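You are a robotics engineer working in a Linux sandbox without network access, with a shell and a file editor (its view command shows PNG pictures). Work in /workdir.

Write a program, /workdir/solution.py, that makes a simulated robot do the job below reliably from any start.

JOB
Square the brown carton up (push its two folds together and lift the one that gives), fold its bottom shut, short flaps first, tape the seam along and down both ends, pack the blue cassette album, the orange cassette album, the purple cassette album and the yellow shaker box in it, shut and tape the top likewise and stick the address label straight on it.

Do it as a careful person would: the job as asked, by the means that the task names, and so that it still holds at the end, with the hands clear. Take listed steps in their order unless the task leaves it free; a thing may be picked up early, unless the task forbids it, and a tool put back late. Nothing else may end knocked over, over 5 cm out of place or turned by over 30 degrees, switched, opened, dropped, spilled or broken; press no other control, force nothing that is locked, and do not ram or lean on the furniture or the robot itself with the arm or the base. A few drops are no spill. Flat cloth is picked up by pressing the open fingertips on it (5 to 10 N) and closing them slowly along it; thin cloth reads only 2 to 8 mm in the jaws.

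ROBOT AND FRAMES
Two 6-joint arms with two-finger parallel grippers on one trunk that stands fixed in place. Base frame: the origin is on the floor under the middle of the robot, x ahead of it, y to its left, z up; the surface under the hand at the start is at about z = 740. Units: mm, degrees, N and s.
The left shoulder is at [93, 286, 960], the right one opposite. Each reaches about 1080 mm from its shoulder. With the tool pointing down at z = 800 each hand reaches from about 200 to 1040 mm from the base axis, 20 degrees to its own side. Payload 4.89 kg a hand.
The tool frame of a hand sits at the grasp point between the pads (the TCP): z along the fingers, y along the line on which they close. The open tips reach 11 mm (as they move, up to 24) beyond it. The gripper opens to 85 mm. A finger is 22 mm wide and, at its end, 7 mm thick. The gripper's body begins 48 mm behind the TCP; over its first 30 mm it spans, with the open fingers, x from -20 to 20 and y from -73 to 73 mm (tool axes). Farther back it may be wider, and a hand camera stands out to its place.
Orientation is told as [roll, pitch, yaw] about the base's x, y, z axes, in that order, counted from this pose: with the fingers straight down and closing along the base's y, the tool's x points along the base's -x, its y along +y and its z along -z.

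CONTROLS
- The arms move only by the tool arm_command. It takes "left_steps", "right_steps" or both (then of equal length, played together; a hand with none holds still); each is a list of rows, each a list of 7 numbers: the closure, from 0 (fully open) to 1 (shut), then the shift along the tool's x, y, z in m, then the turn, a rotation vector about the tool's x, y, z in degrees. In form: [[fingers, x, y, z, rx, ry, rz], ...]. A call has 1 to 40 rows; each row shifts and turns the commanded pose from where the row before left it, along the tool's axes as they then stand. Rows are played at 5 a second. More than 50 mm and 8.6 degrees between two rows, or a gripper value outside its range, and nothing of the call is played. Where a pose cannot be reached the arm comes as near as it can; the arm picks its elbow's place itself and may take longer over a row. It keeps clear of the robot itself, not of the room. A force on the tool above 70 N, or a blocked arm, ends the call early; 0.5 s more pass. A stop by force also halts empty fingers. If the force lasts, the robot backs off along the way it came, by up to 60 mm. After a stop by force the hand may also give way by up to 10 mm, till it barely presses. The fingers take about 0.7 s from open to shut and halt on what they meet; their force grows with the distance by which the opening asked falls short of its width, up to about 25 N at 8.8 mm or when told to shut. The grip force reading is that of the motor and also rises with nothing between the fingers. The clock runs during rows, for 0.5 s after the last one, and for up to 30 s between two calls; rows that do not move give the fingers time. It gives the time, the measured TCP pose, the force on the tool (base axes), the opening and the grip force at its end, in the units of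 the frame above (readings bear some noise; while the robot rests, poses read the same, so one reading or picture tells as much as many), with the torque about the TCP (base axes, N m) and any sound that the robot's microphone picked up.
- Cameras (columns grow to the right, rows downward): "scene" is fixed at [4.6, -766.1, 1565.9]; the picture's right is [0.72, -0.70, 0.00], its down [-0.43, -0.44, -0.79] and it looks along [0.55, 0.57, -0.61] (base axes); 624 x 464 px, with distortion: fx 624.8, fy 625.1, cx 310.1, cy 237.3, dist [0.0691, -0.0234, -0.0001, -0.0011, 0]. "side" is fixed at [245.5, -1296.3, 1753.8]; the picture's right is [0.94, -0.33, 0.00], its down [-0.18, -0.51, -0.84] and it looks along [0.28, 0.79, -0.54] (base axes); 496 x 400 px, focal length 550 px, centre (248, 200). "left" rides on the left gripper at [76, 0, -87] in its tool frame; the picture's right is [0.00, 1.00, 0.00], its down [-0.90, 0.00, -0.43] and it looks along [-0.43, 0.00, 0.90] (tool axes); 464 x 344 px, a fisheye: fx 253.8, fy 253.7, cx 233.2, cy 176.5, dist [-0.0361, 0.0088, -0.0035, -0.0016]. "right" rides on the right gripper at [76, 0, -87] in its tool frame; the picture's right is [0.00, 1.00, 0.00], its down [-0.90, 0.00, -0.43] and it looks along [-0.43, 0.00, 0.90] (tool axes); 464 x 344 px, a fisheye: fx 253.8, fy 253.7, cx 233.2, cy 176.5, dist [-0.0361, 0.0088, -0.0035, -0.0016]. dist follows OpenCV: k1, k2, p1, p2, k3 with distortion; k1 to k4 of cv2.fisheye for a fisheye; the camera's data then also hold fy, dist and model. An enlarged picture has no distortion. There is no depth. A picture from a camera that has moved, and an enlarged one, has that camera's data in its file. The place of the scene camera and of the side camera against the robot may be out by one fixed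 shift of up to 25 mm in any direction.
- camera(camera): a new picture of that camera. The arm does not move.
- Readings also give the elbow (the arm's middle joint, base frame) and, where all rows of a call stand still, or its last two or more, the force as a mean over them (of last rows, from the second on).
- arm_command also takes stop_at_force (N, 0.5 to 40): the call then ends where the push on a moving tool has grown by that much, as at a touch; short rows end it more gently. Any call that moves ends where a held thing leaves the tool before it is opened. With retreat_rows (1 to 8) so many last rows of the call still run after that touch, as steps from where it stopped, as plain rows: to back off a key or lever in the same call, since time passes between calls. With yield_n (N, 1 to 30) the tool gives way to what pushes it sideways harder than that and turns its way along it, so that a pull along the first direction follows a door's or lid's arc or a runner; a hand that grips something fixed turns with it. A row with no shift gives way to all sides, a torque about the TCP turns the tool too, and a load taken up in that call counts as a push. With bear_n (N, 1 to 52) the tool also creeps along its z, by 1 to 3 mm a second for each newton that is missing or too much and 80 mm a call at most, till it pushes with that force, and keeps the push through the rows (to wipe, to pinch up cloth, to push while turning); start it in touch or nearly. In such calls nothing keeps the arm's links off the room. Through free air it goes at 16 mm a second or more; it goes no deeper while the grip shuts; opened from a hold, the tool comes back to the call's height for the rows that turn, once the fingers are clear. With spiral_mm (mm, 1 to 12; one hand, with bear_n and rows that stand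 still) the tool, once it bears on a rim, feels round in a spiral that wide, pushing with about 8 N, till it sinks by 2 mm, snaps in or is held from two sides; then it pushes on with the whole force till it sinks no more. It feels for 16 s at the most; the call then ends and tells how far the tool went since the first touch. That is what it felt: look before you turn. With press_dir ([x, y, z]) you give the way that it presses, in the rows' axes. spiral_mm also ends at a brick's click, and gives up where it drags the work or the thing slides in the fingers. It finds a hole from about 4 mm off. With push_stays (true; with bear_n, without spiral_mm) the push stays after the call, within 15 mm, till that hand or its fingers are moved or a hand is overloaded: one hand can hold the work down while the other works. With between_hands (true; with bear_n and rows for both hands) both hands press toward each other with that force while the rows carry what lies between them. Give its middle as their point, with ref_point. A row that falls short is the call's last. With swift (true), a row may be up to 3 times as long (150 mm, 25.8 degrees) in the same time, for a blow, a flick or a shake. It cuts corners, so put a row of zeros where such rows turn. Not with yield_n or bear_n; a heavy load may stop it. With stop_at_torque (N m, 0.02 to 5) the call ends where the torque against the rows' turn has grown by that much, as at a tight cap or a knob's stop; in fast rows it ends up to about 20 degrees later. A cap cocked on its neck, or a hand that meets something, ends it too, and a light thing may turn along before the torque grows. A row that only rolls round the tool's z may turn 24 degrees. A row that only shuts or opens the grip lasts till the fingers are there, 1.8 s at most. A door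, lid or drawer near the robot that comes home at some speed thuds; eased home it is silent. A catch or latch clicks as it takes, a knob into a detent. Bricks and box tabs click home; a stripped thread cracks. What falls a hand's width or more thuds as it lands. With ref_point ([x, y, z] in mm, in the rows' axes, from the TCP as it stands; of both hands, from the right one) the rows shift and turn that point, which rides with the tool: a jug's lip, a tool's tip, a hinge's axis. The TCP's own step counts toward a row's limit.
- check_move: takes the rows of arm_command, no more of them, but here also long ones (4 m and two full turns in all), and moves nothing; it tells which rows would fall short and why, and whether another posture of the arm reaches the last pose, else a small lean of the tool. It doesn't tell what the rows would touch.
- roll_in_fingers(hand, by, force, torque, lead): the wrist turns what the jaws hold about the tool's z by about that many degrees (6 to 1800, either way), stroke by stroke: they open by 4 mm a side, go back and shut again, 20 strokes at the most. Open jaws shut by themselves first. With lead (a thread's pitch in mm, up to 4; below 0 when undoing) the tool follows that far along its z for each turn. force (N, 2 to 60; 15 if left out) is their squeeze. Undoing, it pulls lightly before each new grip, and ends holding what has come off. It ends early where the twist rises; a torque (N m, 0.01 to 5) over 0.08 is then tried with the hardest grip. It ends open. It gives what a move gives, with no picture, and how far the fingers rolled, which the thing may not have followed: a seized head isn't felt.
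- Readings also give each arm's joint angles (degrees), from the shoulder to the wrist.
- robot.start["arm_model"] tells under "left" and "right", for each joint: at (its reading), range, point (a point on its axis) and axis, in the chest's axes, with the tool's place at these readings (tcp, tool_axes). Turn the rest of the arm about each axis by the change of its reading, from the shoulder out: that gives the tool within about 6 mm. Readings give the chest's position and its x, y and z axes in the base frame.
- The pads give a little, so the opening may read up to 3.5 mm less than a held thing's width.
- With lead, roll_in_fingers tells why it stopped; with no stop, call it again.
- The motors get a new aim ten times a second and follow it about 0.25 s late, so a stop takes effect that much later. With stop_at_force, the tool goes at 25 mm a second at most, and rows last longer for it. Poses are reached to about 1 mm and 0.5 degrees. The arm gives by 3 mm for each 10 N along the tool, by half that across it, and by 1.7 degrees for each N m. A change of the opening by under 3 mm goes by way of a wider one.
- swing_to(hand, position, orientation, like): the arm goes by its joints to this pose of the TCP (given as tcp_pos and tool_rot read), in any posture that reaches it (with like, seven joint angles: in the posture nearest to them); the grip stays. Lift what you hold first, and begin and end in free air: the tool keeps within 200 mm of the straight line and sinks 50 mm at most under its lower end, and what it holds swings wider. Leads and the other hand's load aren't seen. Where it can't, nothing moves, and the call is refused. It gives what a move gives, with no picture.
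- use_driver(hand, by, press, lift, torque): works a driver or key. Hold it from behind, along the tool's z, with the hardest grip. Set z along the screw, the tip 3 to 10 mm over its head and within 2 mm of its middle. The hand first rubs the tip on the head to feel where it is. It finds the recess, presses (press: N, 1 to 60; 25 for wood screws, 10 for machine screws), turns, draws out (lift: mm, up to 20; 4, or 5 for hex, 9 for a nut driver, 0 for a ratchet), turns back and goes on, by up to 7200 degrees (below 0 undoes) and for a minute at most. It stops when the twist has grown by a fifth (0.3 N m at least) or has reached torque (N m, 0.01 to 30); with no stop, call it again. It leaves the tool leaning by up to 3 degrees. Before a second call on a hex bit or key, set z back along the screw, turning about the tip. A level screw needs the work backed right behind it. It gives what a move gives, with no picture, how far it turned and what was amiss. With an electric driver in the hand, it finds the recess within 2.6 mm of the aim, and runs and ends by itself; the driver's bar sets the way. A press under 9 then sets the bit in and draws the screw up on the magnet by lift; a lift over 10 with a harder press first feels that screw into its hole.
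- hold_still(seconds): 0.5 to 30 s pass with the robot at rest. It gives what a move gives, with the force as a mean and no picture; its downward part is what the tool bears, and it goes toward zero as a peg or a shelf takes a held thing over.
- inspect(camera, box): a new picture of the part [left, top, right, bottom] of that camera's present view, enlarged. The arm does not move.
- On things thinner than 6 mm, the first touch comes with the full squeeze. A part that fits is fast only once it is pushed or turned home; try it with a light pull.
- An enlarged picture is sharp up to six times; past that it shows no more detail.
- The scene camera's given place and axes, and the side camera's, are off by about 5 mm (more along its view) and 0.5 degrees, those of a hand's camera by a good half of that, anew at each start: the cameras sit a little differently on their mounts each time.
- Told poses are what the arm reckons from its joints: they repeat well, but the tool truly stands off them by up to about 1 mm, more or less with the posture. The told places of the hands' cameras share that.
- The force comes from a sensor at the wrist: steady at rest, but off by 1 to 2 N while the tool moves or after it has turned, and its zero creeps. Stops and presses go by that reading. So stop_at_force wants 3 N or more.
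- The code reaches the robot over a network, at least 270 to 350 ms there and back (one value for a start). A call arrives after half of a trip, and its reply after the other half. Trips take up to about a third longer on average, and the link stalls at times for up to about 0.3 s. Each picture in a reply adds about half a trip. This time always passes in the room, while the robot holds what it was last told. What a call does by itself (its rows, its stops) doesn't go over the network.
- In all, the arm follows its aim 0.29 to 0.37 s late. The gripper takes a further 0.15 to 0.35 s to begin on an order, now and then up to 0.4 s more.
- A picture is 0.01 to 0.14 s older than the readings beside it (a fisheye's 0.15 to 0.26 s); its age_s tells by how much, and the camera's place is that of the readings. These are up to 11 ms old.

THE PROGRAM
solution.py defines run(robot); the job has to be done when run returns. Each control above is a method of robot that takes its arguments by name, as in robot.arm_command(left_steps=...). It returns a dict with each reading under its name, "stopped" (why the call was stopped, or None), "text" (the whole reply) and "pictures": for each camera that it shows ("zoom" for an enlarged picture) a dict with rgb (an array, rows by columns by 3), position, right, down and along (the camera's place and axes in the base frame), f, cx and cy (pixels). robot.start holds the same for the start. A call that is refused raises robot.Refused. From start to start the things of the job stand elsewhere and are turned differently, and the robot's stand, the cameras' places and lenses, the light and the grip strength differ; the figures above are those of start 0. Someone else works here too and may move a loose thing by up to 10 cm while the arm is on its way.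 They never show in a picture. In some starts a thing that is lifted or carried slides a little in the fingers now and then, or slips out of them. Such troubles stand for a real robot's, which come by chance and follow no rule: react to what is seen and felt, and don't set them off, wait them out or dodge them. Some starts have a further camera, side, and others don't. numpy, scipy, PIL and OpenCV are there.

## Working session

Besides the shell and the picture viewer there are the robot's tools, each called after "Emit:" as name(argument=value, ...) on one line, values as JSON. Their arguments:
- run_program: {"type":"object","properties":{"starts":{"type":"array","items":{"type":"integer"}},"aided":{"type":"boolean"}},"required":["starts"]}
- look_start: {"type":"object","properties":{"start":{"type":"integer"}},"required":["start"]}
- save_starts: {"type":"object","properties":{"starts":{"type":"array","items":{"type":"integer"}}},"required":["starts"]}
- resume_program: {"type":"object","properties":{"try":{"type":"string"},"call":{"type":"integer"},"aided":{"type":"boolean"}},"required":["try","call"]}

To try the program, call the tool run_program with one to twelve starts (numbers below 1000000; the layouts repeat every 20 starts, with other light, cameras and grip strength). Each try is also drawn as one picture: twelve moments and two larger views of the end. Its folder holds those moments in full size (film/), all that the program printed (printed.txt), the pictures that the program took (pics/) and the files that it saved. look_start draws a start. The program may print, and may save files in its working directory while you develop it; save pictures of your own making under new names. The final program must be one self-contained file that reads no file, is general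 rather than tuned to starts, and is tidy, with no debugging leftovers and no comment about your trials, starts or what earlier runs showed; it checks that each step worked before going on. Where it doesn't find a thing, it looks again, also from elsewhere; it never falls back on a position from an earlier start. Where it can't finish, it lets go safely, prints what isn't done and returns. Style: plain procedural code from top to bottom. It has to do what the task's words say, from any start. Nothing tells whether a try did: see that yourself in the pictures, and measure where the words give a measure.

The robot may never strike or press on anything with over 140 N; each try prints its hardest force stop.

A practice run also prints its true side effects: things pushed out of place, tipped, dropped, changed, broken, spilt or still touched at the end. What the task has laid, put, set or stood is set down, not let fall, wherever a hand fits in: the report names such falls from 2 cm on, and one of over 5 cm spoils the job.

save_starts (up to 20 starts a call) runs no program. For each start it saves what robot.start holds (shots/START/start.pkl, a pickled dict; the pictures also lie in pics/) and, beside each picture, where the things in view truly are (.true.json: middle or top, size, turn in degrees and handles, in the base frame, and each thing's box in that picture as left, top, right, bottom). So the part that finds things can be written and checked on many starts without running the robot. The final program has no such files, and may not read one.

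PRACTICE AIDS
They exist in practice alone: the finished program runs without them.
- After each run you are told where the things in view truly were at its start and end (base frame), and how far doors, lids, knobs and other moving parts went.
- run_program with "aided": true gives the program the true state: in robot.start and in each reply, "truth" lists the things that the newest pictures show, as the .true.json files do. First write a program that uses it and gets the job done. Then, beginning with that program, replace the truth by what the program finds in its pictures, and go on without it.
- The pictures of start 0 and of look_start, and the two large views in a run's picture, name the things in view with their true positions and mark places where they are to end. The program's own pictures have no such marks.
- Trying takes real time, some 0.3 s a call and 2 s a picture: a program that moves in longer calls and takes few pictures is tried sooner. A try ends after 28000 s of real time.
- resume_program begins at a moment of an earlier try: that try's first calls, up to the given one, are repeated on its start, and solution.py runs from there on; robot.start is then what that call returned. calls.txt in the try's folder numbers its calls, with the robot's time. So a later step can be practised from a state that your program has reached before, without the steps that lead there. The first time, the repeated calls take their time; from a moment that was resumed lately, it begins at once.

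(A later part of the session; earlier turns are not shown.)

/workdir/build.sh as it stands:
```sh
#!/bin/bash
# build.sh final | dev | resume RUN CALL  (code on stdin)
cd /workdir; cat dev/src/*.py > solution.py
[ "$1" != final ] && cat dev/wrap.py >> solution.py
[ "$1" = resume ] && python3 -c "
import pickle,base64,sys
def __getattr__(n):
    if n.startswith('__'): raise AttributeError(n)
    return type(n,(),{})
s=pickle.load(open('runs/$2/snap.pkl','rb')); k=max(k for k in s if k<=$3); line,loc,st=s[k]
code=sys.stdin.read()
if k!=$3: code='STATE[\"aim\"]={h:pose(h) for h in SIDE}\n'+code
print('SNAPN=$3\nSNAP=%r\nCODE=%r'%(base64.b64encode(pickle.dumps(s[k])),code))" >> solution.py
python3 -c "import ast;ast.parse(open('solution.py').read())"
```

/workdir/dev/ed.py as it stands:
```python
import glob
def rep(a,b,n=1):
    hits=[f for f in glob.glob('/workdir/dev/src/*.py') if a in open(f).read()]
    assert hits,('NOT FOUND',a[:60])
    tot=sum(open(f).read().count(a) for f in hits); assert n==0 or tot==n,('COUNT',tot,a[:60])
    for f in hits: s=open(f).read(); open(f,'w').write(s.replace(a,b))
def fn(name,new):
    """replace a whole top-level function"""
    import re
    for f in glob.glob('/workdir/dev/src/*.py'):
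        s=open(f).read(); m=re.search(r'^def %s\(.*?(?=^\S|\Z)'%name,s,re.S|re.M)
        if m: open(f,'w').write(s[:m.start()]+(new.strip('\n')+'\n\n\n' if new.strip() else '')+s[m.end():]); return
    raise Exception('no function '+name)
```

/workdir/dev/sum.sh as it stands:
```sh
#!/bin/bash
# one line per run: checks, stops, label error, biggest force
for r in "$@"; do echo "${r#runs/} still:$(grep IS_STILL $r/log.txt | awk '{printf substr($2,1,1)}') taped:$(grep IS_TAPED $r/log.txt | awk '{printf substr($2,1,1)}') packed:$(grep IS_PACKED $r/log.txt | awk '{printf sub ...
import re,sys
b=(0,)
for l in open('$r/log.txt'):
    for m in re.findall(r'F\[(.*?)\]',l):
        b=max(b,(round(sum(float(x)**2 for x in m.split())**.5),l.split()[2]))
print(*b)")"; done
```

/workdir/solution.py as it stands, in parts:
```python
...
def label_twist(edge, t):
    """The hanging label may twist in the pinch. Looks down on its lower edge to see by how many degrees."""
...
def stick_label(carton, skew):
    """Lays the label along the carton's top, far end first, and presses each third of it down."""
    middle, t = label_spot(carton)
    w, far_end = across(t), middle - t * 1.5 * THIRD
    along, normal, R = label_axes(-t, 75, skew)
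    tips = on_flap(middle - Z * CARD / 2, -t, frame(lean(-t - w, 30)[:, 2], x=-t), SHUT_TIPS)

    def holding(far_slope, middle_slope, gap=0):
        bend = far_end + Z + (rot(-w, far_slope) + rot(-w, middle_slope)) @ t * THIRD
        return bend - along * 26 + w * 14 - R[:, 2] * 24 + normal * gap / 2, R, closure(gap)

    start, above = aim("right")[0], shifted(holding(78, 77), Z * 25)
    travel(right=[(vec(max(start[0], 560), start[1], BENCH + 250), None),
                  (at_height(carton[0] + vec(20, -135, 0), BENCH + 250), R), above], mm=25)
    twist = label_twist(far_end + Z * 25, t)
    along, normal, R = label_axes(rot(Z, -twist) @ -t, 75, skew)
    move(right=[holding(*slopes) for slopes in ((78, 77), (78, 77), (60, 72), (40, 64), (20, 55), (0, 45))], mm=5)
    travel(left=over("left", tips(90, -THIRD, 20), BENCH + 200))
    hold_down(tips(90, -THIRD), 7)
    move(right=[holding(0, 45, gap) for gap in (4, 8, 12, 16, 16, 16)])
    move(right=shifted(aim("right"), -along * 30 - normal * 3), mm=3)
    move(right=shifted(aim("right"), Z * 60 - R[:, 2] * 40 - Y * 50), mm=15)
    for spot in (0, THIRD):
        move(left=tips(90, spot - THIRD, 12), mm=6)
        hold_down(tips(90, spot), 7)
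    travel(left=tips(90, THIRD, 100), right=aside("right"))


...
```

Emit:
run_program(starts=[127,128,129,133,139,141])

```text
start 127: the program ran to its end; ended at 912 s after 348 calls; force stops 0; side effects: none; picture: runs/079_start127/film.png
truly, at the start (base frame, mm): brown carton middle [681.0, 222.0, 742.0], turned -75.0 degrees; blue cassette album middle [836.0, 476.0, 780.0], turned -100.0 degrees; brown carton inside top [640.0, 211.0, 821.0], turned -75.0 degrees; orange cassette album middle [909.0, 465.0, 780.0], turned -98.0 degrees; purple cassette album middle [982.0, 455.0, 780.0], turned -96.0 degrees; yellow shaker box middle [757.0, 477.0, 778.0], turned -94.0 degrees; address label middle [637.0, -171.0, 819.0], turned -89.0 degrees; brown carton back bottom flap middle [636.0, 50.0, 751.0], turned to 0.0 degrees (shut 90.0, open 0.0); brown carton back wall middle [721.0, 73.0, 751.0], turned to 178.0 degrees (shut 90.0, open 0.0); label feeder middle [663.0, -171.0, 781.0], turned -89.0 degrees; brown carton front bottom flap middle [596.0, 200.0, 742.0], turned to 0.0 degrees (shut 90.0, open 0.0); brown carton left bottom flap middle [590.0, 237.0, 748.0], turned to 0.0 degrees (shut 90.0, open 0.0); brown carton back top flap middle [806.0, 95.0, 751.0], turned to 0.0 degrees (shut 90.0, open 0.0); brown carton left wall middle [671.0, 259.0, 748.0], turned to 2.0 degrees (shut 90.0, open 0.0); brown carton front top flap middle [766.0, 245.0, 742.0], turned to 0.0 degrees (shut 90.0, open 0.0); brown carton left top flap middle [752.0, 280.0, 748.0], turned to 0.0 degrees (shut 90.0, open 0.0)
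truly, at the end (base frame, mm): brown carton middle [595.0, 22.0, 790.0], turned 152.0 degrees; blue cassette album middle [702.0, 42.0, 783.0], turned -119.0 degrees; brown carton inside top [632.0, 92.0, 748.0], turned 152.0 degrees; orange cassette album middle [554.0, 125.0, 783.0], turned -117.0 degrees; purple cassette album middle [610.0, 94.0, 781.0], turned 62.0 degrees; yellow shaker box middle [660.0, 79.0, 780.0], turned -28.0 degrees; address label middle [596.0, 73.0, 840.0], turned -117.0 degrees; brown carton right top flap middle [563.0, 129.0, 834.0], turned to 89.7 degrees (shut 90.0, open 0.0); brown carton right wall middle [529.0, 148.0, 790.0], turned to 89.4 degrees (shut 90.0, open 0.0); brown carton back top flap middle [650.0, 128.0, 838.0], turned to 89.9 degrees (shut 90.0, open 0.0); red tape gun middle [711.0, -306.0, 773.0], turned 3.0 degrees; label feeder middle [663.0, -171.0, 781.0], turned -89.0 degrees; brown carton back wall middle [668.0, 163.0, 790.0], turned to 90.6 degrees (shut 90.0, open 0.0); packing tray middle [723.0, -242.0, 744.0], turned -89.0 degrees; brown carton front top flap middle [613.0, 57.0, 838.0], turned to 90.0 degrees (shut 90.0, open 0.0)
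truly, parts that move: brown carton back bottom flap turns from 90 (shut) to 0 (open) degrees: 0 at the start, -0.4 to 90.1 on the way, 90 at the end; brown carton back wall turns from 90 (shut) to 0 (open) degrees: 178 at the start, 54.7 to 178 on the way, 90.6 at the end; brown carton front bottom flap turns from 90 (shut) to 0 (open) degrees: 0 at the start, -5.5 to 90.3 on the way, 90 at the end; brown carton left bottom flap turns from 90 (shut) to 0 (open) degrees: 0 at the start, -0.6 to 90 on the way, 89.7 at the end; brown carton back top flap turns from 90 (shut) to 0 (open) degrees: 0 at the start, -1.7 to 90.4 on the way, 89.9 at the end; brown carton left wall turns from 90 (shut) to 0 (open) degrees: 2 at the start, 2 to 125.3 on the way, 89.4 at the end; brown carton front top flap turns from 90 (shut) to 0 (open) degrees: 0 at the start, 0 to 90.3 on the way, 90 at the end; brown carton left top flap turns from 90 (shut) to 0 (open) degrees: 0 at the start, -1.4 to 91 on the way, 89.7 at the end
calls 348 clock 912.2

start 128: the program ran to its end; ended at 975 s after 365 calls; force stops 0; side effects: none; picture: runs/079_start128/film.png
truly, at the start (base frame, mm): brown carton middle [469.0, 172.0, 742.0], turned -86.0 degrees; blue cassette album middle [559.0, 432.0, 780.0], turned 64.0 degrees; brown carton inside top [427.0, 169.0, 821.0], turned -86.0 degrees; orange cassette album middle [491.0, 462.0, 780.0], turned 66.0 degrees; purple cassette album middle [423.0, 492.0, 780.0], turned 68.0 degrees; yellow shaker box middle [634.0, 410.0, 778.0], turned 70.0 degrees; address label middle [407.0, -173.0, 819.0], turned -90.0 degrees; brown carton back top flap middle [568.0, 25.0, 751.0], turned to 0.0 degrees (shut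 90.0, open 0.0); brown carton right top flap middle [567.0, -13.0, 744.0], turned to -0.0 degrees (shut 90.0, open 0.0); brown carton back wall middle [481.0, 18.0, 751.0], turned to 178.0 degrees (shut 90.0, open 0.0); carton leaflet middle [810.0, 68.0, 873.0], turned -85.0 degrees; brown carton back bottom flap middle [393.0, 11.0, 751.0], turned to 0.0 degrees (shut 90.0, open 0.0); brown carton front top flap middle [556.0, 179.0, 742.0], turned to 0.0 degrees (shut 90.0, open 0.0); brown carton right bottom flap middle [400.0, -26.0, 744.0], turned to -0.0 degrees (shut 90.0, open 0.0); order tray middle [522.0, 448.0, 746.0], turned 66.0 degrees; brown carton left top flap middle [549.0, 216.0, 748.0], turned to 0.0 degrees (shut 90.0, open 0.0)
truly, at the end (base frame, mm): brown carton middle [514.0, 1.0, 790.0], turned 152.0 degrees; blue cassette album middle [619.0, 24.0, 783.0], turned 62.0 degrees; brown carton inside top [551.0, 71.0, 748.0], turned 152.0 degrees; orange cassette album middle [468.0, 104.0, 783.0], turned 62.0 degrees; purple cassette album middle [527.0, 75.0, 781.0], turned 63.0 degrees; yellow shaker box middle [576.0, 58.0, 780.0], turned 153.0 degrees; address label middle [511.0, 49.0, 841.0], turned -118.0 degrees; red tape gun middle [476.0, -309.0, 773.0], turned 2.0 degrees; order tray middle [522.0, 448.0, 746.0], turned 66.0 degrees; packing tray middle [493.0, -244.0, 744.0], turned -90.0 degrees; brown carton back top flap middle [566.0, 108.0, 838.0], turned to 89.8 degrees (shut 90.0, open 0.0); brown carton right top flap middle [482.0, 110.0, 834.0], turned to 89.7 degrees (shut 90.0, open 0.0); label feeder middle [433.0, -173.0, 781.0], turned -90.0 degrees; brown carton back wall middle [585.0, 143.0, 790.0], turned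 to 91.7 degrees (shut 90.0, open 0.0); purple patch plug middle [738.0, -429.0, 751.0], turned -90.0 degrees; brown carton right wall middle [446.0, 127.0, 790.0], turned to 88.3 degrees (shut 90.0, open 0.0)
truly, parts that move: brown carton back top flap turns from 90 (shut) to 0 (open) degrees: 0 at the start, -1 to 90.3 on the way, 89.8 at the end; brown carton right top flap turns from 90 (shut) to 0 (open) degrees: -0 at the start, -0.4 to 90.9 on the way, 89.7 at the end; brown carton back wall turns from 90 (shut) to 0 (open) degrees: 178 at the start, 54.6 to 178 on the way, 91.7 at the end; brown carton back bottom flap turns from 90 (shut) to 0 (open) degrees: 0 at the start, 0 to 90.3 on the way, 90 at the end; brown carton front top flap turns from 90 (shut) to 0 (open) degrees: 0 at the start, 0 to 90.3 on the way, 89.8 at the end; brown carton right bottom flap turns from 90 (shut) to 0 (open) degrees: -0 at the start, -0.3 to 90 on the way, 89.7 at the end; brown carton left top flap turns from 90 (shut) to 0 (open) degrees: 0 at the start, 0 to 90.4 on the way, 89.7 at the end; brown carton left wall turns from 90 (shut) to 0 (open) degrees: 2 at the start, 2 to 125.4 on the way, 88.3 at the end
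calls 365 clock 974.6

start 129: the program ran to its end; ended at 937 s after 350 calls; force stops 0; side effects: none; picture: runs/079_start129/film.png
truly, at the start (base frame, mm): brown carton middle [561.0, 153.0, 742.0], turned -88.0 degrees; blue cassette album middle [673.0, 403.0, 780.0], turned -78.0 degrees; brown carton inside top [519.0, 152.0, 821.0], turned -88.0 degrees; orange cassette album middle [745.0, 420.0, 780.0], turned -76.0 degrees; purple cassette album middle [817.0, 438.0, 780.0], turned -74.0 degrees; yellow shaker box middle [600.0, 374.0, 778.0], turned -72.0 degrees; address label middle [469.0, -247.0, 819.0], turned -95.0 degrees; brown carton right wall middle [569.0, -39.0, 744.0], turned to 2.0 degrees (shut 90.0, open 0.0); brown carton back wall middle [568.0, -1.0, 751.0], turned to 178.0 degrees (shut 90.0, open 0.0); brown carton right bottom flap middle [486.0, -43.0, 744.0], turned to -0.0 degrees (shut 90.0, open 0.0); brown carton back bottom flap middle [480.0, -5.0, 751.0], turned to 0.0 degrees (shut 90.0, open 0.0); brown carton right top flap middle [653.0, -35.0, 744.0], turned to -0.0 degrees (shut 90.0, open 0.0); label feeder middle [495.0, -249.0, 781.0], turned -95.0 degrees; brown carton back top flap middle [655.0, 2.0, 751.0], turned to 0.0 degrees (shut 90.0, open 0.0); carton leaflet middle [869.0, 3.0, 873.0], turned -90.0 degrees; packing tray middle [547.0, -326.0, 744.0], turned -95.0 degrees
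truly, at the end (base frame, mm): brown carton middle [522.0, -19.0, 790.0], turned 152.0 degrees; blue cassette album middle [625.0, 3.0, 783.0], turned -118.0 degrees; brown carton inside top [558.0, 51.0, 748.0], turned 152.0 degrees; orange cassette album middle [475.0, 83.0, 783.0], turned -117.0 degrees; purple cassette album middle [534.0, 53.0, 781.0], turned -117.0 degrees; yellow shaker box middle [583.0, 39.0, 781.0], turned -27.0 degrees; address label middle [519.0, 31.0, 840.0], turned -121.0 degrees; red tape gun middle [530.0, -393.0, 773.0], turned -5.0 degrees; label feeder middle [495.0, -249.0, 781.0], turned -95.0 degrees; packing tray middle [547.0, -326.0, 744.0], turned -95.0 degrees; order tray middle [712.0, 412.0, 746.0], turned -76.0 degrees; brown carton back top flap middle [571.0, 90.0, 838.0], turned to 89.8 degrees (shut 90.0, open 0.0); brown carton right top flap middle [487.0, 90.0, 834.0], turned to 89.7 degrees (shut 90.0, open 0.0); brown carton back wall middle [589.0, 125.0, 790.0], turned to 92.5 degrees (shut 90.0, open 0.0); brown carton right wall middle [452.0, 107.0, 790.0], turned to 87.5 degrees (shut 90.0, open 0.0); purple patch plug middle [788.0, -479.0, 751.0], turned -90.0 degrees
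truly, parts that move: brown carton right wall turns from 90 (shut) to 0 (open) degrees: 2 at the start, 2 to 125.4 on the way, 87.5 at the end; brown carton back wall turns from 90 (shut) to 0 (open) degrees: 178 at the start, 54.6 to 178 on the way, 92.5 at the end; brown carton right bottom flap turns from 90 (shut) to 0 (open) degrees: -0 at the start, -1.9 to 90 on the way, 89.7 at the end; brown carton back bottom flap turns from 90 (shut) to 0 (open) degrees: 0 at the start, 0 to 90.1 on the way, 90 at the end; brown carton right top flap turns from 90 (shut) to 0 (open) degrees: -0 at the start, -0.3 to 91.7 on the way, 89.7 at the end; brown carton back top flap turns from 90 (shut) to 0 (open) degrees: 0 at the start, -0.9 to 90.3 on the way, 89.8 at the end; brown carton left top flap turns from 90 (shut) to 0 (open) degrees: 0 at the start, -1.2 to 90.9 on the way, 89.7 at the end; brown carton left wall turns from 90 (shut) to 0 (open) degrees: 2 at the start, 2 to 125.4 on the way, 87.5 at the end
calls 350 clock 937.1

start 133: the program ran to its end; ended at 942 s after 353 calls; force stops 0; side effects: none; picture: runs/079_start133/film.png
truly, at the start (base frame, mm): brown carton middle [515.0, 160.0, 742.0], turned -90.0 degrees; blue cassette album middle [474.0, 419.0, 780.0], turned -97.0 degrees; brown carton inside top [473.0, 160.0, 821.0], turned -90.0 degrees; orange cassette album middle [548.0, 412.0, 780.0], turned -95.0 degrees; purple cassette album middle [622.0, 406.0, 780.0], turned -93.0 degrees; yellow shaker box middle [396.0, 415.0, 778.0], turned -91.0 degrees; address label middle [432.0, -219.0, 819.0], turned -93.0 degrees; brown carton back wall middle [516.0, 5.0, 751.0], turned to 178.0 degrees (shut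 90.0, open 0.0); brown carton back top flap middle [603.0, 5.0, 751.0], turned to 0.0 degrees (shut 90.0, open 0.0); brown carton back bottom flap middle [428.0, 5.0, 751.0], turned to 0.0 degrees (shut 90.0, open 0.0); brown carton front top flap middle [603.0, 160.0, 742.0], turned to 0.0 degrees (shut 90.0, open 0.0); brown carton left top flap middle [599.0, 198.0, 748.0], turned to 0.0 degrees (shut 90.0, open 0.0); brown carton left wall middle [515.0, 197.0, 748.0], turned to 2.0 degrees (shut 90.0, open 0.0); carton leaflet middle [821.0, -9.0, 873.0], turned -88.0 degrees; brown carton front bottom flap middle [428.0, 160.0, 742.0], turned to 0.0 degrees (shut 90.0, open 0.0); brown carton left bottom flap middle [432.0, 197.0, 748.0], turned to 0.0 degrees (shut 90.0, open 0.0)
truly, at the end (base frame, mm): brown carton middle [515.0, 2.0, 790.0], turned 152.0 degrees; blue cassette album middle [622.0, 23.0, 783.0], turned -118.0 degrees; brown carton inside top [552.0, 72.0, 748.0], turned 152.0 degrees; orange cassette album middle [470.0, 105.0, 783.0], turned -117.0 degrees; purple cassette album middle [528.0, 77.0, 781.0], turned -117.0 degrees; yellow shaker box middle [577.0, 59.0, 780.0], turned -27.0 degrees; address label middle [513.0, 49.0, 840.0], turned -119.0 degrees; red tape gun middle [501.0, -360.0, 773.0], turned -4.0 degrees; order tray middle [514.0, 415.0, 746.0], turned -95.0 degrees; packing tray middle [513.0, -295.0, 744.0], turned -93.0 degrees; label feeder middle [458.0, -220.0, 781.0], turned -93.0 degrees; brown carton back top flap middle [568.0, 109.0, 838.0], turned to 89.8 degrees (shut 90.0, open 0.0); brown carton right top flap middle [483.0, 110.0, 834.0], turned to 89.7 degrees (shut 90.0, open 0.0); brown carton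 back wall middle [586.0, 143.0, 790.0], turned to 91.4 degrees (shut 90.0, open 0.0); brown carton right wall middle [447.0, 128.0, 790.0], turned to 88.6 degrees (shut 90.0, open 0.0); purple patch plug middle [738.0, -479.0, 751.0], turned -90.0 degrees
truly, parts that move: brown carton back wall turns from 90 (shut) to 0 (open) degrees: 178 at the start, 54.7 to 178 on the way, 91.4 at the end; brown carton back top flap turns from 90 (shut) to 0 (open) degrees: 0 at the start, -3 to 90.3 on the way, 89.8 at the end; brown carton back bottom flap turns from 90 (shut) to 0 (open) degrees: 0 at the start, 0 to 90.3 on the way, 90 at the end; brown carton front top flap turns from 90 (shut) to 0 (open) degrees: 0 at the start, -0.3 to 90.3 on the way, 89.8 at the end; brown carton left top flap turns from 90 (shut) to 0 (open) degrees: 0 at the start, -1.5 to 90.3 on the way, 89.7 at the end; brown carton left wall turns from 90 (shut) to 0 (open) degrees: 2 at the start, 2 to 125.3 on the way, 88.6 at the end; brown carton front bottom flap turns from 90 (shut) to 0 (open) degrees: 0 at the start, -7.3 to 90.3 on the way, 90 at the end; brown carton left bottom flap turns from 90 (shut) to 0 (open) degrees: 0 at the start, -0.6 to 90.5 on the way, 89.7 at the end
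calls 353 clock 941.3

start 139: the program ran to its end; ended at 987 s after 368 calls; force stops 0; side effects: none; picture: runs/079_start139/film.png
truly, at the start (base frame, mm): brown carton middle [467.0, 188.0, 742.0], turned -71.0 degrees; blue cassette album middle [486.0, 550.0, 780.0], turned -169.0 degrees; brown carton inside top [427.0, 175.0, 821.0], turned -71.0 degrees; orange cassette album middle [504.0, 478.0, 780.0], turned -167.0 degrees; purple cassette album middle [521.0, 406.0, 780.0], turned -165.0 degrees; yellow shaker box middle [459.0, 624.0, 778.0], turned -163.0 degrees; address label middle [415.0, -183.0, 819.0], turned -90.0 degrees; brown carton back wall middle [518.0, 42.0, 751.0], turned to 178.0 degrees (shut 90.0, open 0.0); brown carton back top flap middle [601.0, 71.0, 751.0], turned to 0.0 degrees (shut 90.0, open 0.0); brown carton back bottom flap middle [435.0, 13.0, 751.0], turned to 0.0 degrees (shut 90.0, open 0.0); label feeder middle [441.0, -183.0, 781.0], turned -90.0 degrees; brown carton front top flap middle [550.0, 217.0, 742.0], turned to 0.0 degrees (shut 90.0, open 0.0); carton leaflet middle [795.0, 210.0, 873.0], turned -99.0 degrees; brown carton left wall middle [455.0, 224.0, 748.0], turned to 2.0 degrees (shut 90.0, open 0.0); brown carton front bottom flap middle [384.0, 160.0, 742.0], turned to 0.0 degrees (shut 90.0, open 0.0); brown carton left top flap middle [534.0, 252.0, 748.0], turned to 0.0 degrees (shut 90.0, open 0.0)
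truly, at the end (base frame, mm): brown carton middle [517.0, -4.0, 790.0], turned 154.0 degrees; blue cassette album middle [627.0, 18.0, 783.0], turned -117.0 degrees; brown carton inside top [552.0, 67.0, 748.0], turned 154.0 degrees; orange cassette album middle [473.0, 95.0, 783.0], turned -116.0 degrees; purple cassette album middle [531.0, 67.0, 781.0], turned -116.0 degrees; yellow shaker box middle [582.0, 55.0, 780.0], turned -26.0 degrees; address label middle [515.0, 40.0, 840.0], turned -118.0 degrees; red tape gun middle [485.0, -319.0, 773.0], turned 1.0 degrees; order tray middle [496.0, 511.0, 746.0], turned -167.0 degrees; packing tray middle [499.0, -255.0, 744.0], turned -90.0 degrees; label feeder middle [441.0, -183.0, 781.0], turned -90.0 degrees; brown carton back top flap middle [570.0, 103.0, 838.0], turned to 89.7 degrees (shut 90.0, open 0.0); brown carton right top flap middle [483.0, 101.0, 834.0], turned to 89.7 degrees (shut 90.0, open 0.0); brown carton back wall middle [587.0, 139.0, 790.0], turned to 90.2 degrees (shut 90.0, open 0.0); purple patch plug middle [738.0, -429.0, 751.0], turned -90.0 degrees; purple patch plug middle [738.0, -470.0, 751.0], turned -90.0 degrees
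truly, parts that move: brown carton back wall turns from 90 (shut) to 0 (open) degrees: 178 at the start, 54.6 to 178 on the way, 90.2 at the end; brown carton back top flap turns from 90 (shut) to 0 (open) degrees: 0 at the start, -1 to 90.3 on the way, 89.7 at the end; brown carton back bottom flap turns from 90 (shut) to 0 (open) degrees: 0 at the start, 0 to 90.3 on the way, 90 at the end; brown carton front top flap turns from 90 (shut) to 0 (open) degrees: 0 at the start, -3.3 to 90.3 on the way, 89.8 at the end; brown carton left wall turns from 90 (shut) to 0 (open) degrees: 2 at the start, 2 to 125.4 on the way, 89.8 at the end; brown carton front bottom flap turns from 90 (shut) to 0 (open) degrees: 0 at the start, -6.1 to 90.3 on the way, 90 at the end; brown carton left top flap turns from 90 (shut) to 0 (open) degrees: 0 at the start, -3.7 to 90 on the way, 89.7 at the end; brown carton right bottom flap turns from 90 (shut) to 0 (open) degrees: -0 at the start, -0.3 to 90.1 on the way, 89.7 at the end
calls 368 clock 987.1

start 141: the program ran to its end; ended at 941 s after 366 calls; force stops 0; side effects: none; picture: runs/079_start141/film.png
truly, at the start (base frame, mm): brown carton middle [501.0, -4.0, 742.0], turned -105.0 degrees; blue cassette album middle [499.0, 251.0, 780.0], turned -78.0 degrees; brown carton inside top [460.0, 7.0, 821.0], turned -105.0 degrees; orange cassette album middle [571.0, 269.0, 780.0], turned -76.0 degrees; purple cassette album middle [642.0, 287.0, 780.0], turned -74.0 degrees; yellow shaker box middle [426.0, 222.0, 778.0], turned -72.0 degrees; address label middle [420.0, -386.0, 819.0], turned -93.0 degrees; brown carton back top flap middle [544.0, -177.0, 751.0], turned to 0.0 degrees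 (shut 90.0, open 0.0); brown carton back wall middle [460.0, -153.0, 751.0], turned to 178.0 degrees (shut 90.0, open 0.0); brown carton front top flap middle [585.0, -27.0, 742.0], turned to 0.0 degrees (shut 90.0, open 0.0); brown carton right top flap middle [531.0, -212.0, 744.0], turned to -0.0 degrees (shut 90.0, open 0.0); brown carton left top flap middle [591.0, 10.0, 748.0], turned to 0.0 degrees (shut 90.0, open 0.0); brown carton right wall middle [450.0, -190.0, 744.0], turned to 2.0 degrees (shut 90.0, open 0.0); brown carton left wall middle [511.0, 32.0, 748.0], turned to 2.0 degrees (shut 90.0, open 0.0); brown carton back bottom flap middle [375.0, -130.0, 751.0], turned to 0.0 degrees (shut 90.0, open 0.0); carton leaflet middle [814.0, -132.0, 873.0], turned -96.0 degrees
truly, at the end (base frame, mm): brown carton middle [518.0, -70.0, 790.0], turned 152.0 degrees; blue cassette album middle [627.0, -51.0, 783.0], turned -119.0 degrees; brown carton inside top [555.0, -1.0, 748.0], turned 152.0 degrees; orange cassette album middle [477.0, 31.0, 783.0], turned -118.0 degrees; purple cassette album middle [533.0, 1.0, 781.0], turned -118.0 degrees; yellow shaker box middle [584.0, -15.0, 780.0], turned -28.0 degrees; address label middle [518.0, -24.0, 840.0], turned -119.0 degrees; label feeder middle [446.0, -388.0, 781.0], turned -93.0 degrees; red tape gun middle [483.0, -527.0, 773.0], turned -4.0 degrees; packing tray middle [501.0, -463.0, 744.0], turned -93.0 degrees; order tray middle [538.0, 261.0, 746.0], turned -76.0 degrees; red patch plug middle [738.0, 429.0, 751.0], turned -90.0 degrees; red patch plug middle [738.0, 469.0, 751.0], turned -90.0 degrees; green patch plug middle [738.0, 511.0, 751.0], turned -90.0 degrees; green patch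 plug middle [738.0, 551.0, 751.0], turned -90.0 degrees; brown carton front top flap middle [536.0, -36.0, 838.0], turned to 89.9 degrees (shut 90.0, open 0.0)
truly, parts that move: brown carton back top flap turns from 90 (shut) to 0 (open) degrees: 0 at the start, -1.9 to 90.3 on the way, 89.8 at the end; brown carton back wall turns from 90 (shut) to 0 (open) degrees: 178 at the start, 54.4 to 178 on the way, 89.9 at the end; brown carton front top flap turns from 90 (shut) to 0 (open) degrees: 0 at the start, -2.4 to 90.3 on the way, 89.9 at the end; brown carton right top flap turns from 90 (shut) to 0 (open) degrees: -0 at the start, -0 to 91.6 on the way, 89.7 at the end; brown carton left top flap turns from 90 (shut) to 0 (open) degrees: 0 at the start, -1.6 to 90.2 on the way, 89.7 at the end; brown carton right wall turns from 90 (shut) to 0 (open) degrees: 2 at the start, 2 to 125.6 on the way, 90.1 at the end; brown carton left wall turns from 90 (shut) to 0 (open) degrees: 2 at the start, 2 to 125.6 on the way, 90.1 at the end; brown carton back bottom flap turns from 90 (shut) to 0 (open) degrees: 0 at the start, 0 to 90.3 on the way, 90 at the end
calls 366 clock 940.8
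```

```bash
cd /workdir; for r in runs/079_*; do echo "$r $(grep TWIST $r/log.txt) | $(grep 'LOC stuck' $r/log.txt | tail -1 | cut -c19-50) | $(grep 'LOC shut top' $r/log.txt | tail -1 | cut -c16-50)"; done; bash dev/sum.sh runs/079_* | cut -c1-70
```

```text
runs/079_start127    TWIST 3.5 |  ok [596.8  73.4] 152.5 s0.42 q1 |  ok [632.4  92.7] 151.8 s0.85 q0.91
runs/079_start128    TWIST 3.0 |  ok [510.7  47.9] 152.2 s0.49 q1 |  ok [548.8  70.8] 151.7 s0.81 q0.65
runs/079_start129    TWIST 5.5 |  ok [518.4  31.1] 148.7 s0.48 q1 |  ok [554.4  53.2] 152.6 s0.82 q0.69
runs/079_start133    TWIST 0.0 |  ok [513.7  48.1] 150.8 s0.49 q1 |  ok [551.6  71.8] 151.8 s0.77 q0.68
runs/079_start139    TWIST 0.5 |  ok [514.7  39. ] 152.3 s0.49 q1 |  ok [552.   65.8] 153.7 s0.79 q0.88
runs/079_start141    TWIST 3.0 |  ok [517.9 -24.9] 151.3 s0.51 q1 |  ok [555.4  -1.8] 151.3 s0.81 q0.64
079_start127 still:TTTTTTT taped:TT packed:TTTT none: left:96@steady:1
079_start128 still:TTTTTTFT taped:TT packed:TTTT none: left:109@steady
079_start129 still:TTTTTTFT taped:TT packed:TTTT none: left:97@steady:
079_start133 still:TTTTTTFT taped:TT packed:TTTT none: left:97@steady:
079_start139 still:TTTTTTFT taped:TT packed:TTTT none: left:109@steady
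079_start141 still:TTTTTTFT taped:TT packed:TTTT none: left:  ok [517.
```

```bash
cd /workdir && python3 - <<'E'
import sys; sys.path.insert(0,'dev')
from ed import *
rep('''    twist = label_twist(far_end + Z * 25, t)
''','''    twist = 0.7 * label_twist(far_end + Z * 25, t)  # the rest of it goes as the label is laid down
''')
E
./build.sh final; grep -c -E "dev only|pickle|truth" solution.py; awk 'length>120{print FNR}' solution.py; wc -l solution.py; python3 -m pyflakes solution.py 2>&1 | head; cp solution.py dev/final_080.py; cat dev/ends.py | cut -c1-200
```

```text
0
1441 solution.py
python3.13: No module named pyflakes
import sys,glob,os,numpy as np,cv2
from PIL import Image
tiles=[]
for run in sys.argv[1:]:
    fs=sorted(f for f in glob.glob(run+'/pics/*.png') if 'left' in f or 'right' in f)
    hs=''.join('L' if 'left' in os.path.basename(f) else 'R' for f in fs)
    import re
    m=max(re.finditer('L+',hs),key=lambda m:len(m[0]))
    print(run[-11:],' '.join('%s%d'%(x[0][0],len(x[0])) for x in re.finditer('L+|R+',hs[12:])))
    for f in (fs[m.end()-1],fs[-1]):
        im=np.array(Image.open(f).convert('RGB'))[20:230,72:392].copy(); cv2.putText(im,run[-7:],(4,14),0,.5,(255,255,255)); tiles.append(im)
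while len(tiles)%4: tiles.append(tiles[0]*0)
Image.fromarray(np.vstack([np.hstack(tiles[i:i+4]) for i in range(0,len(tiles),4)])).save('/tmp/ends.png')
```

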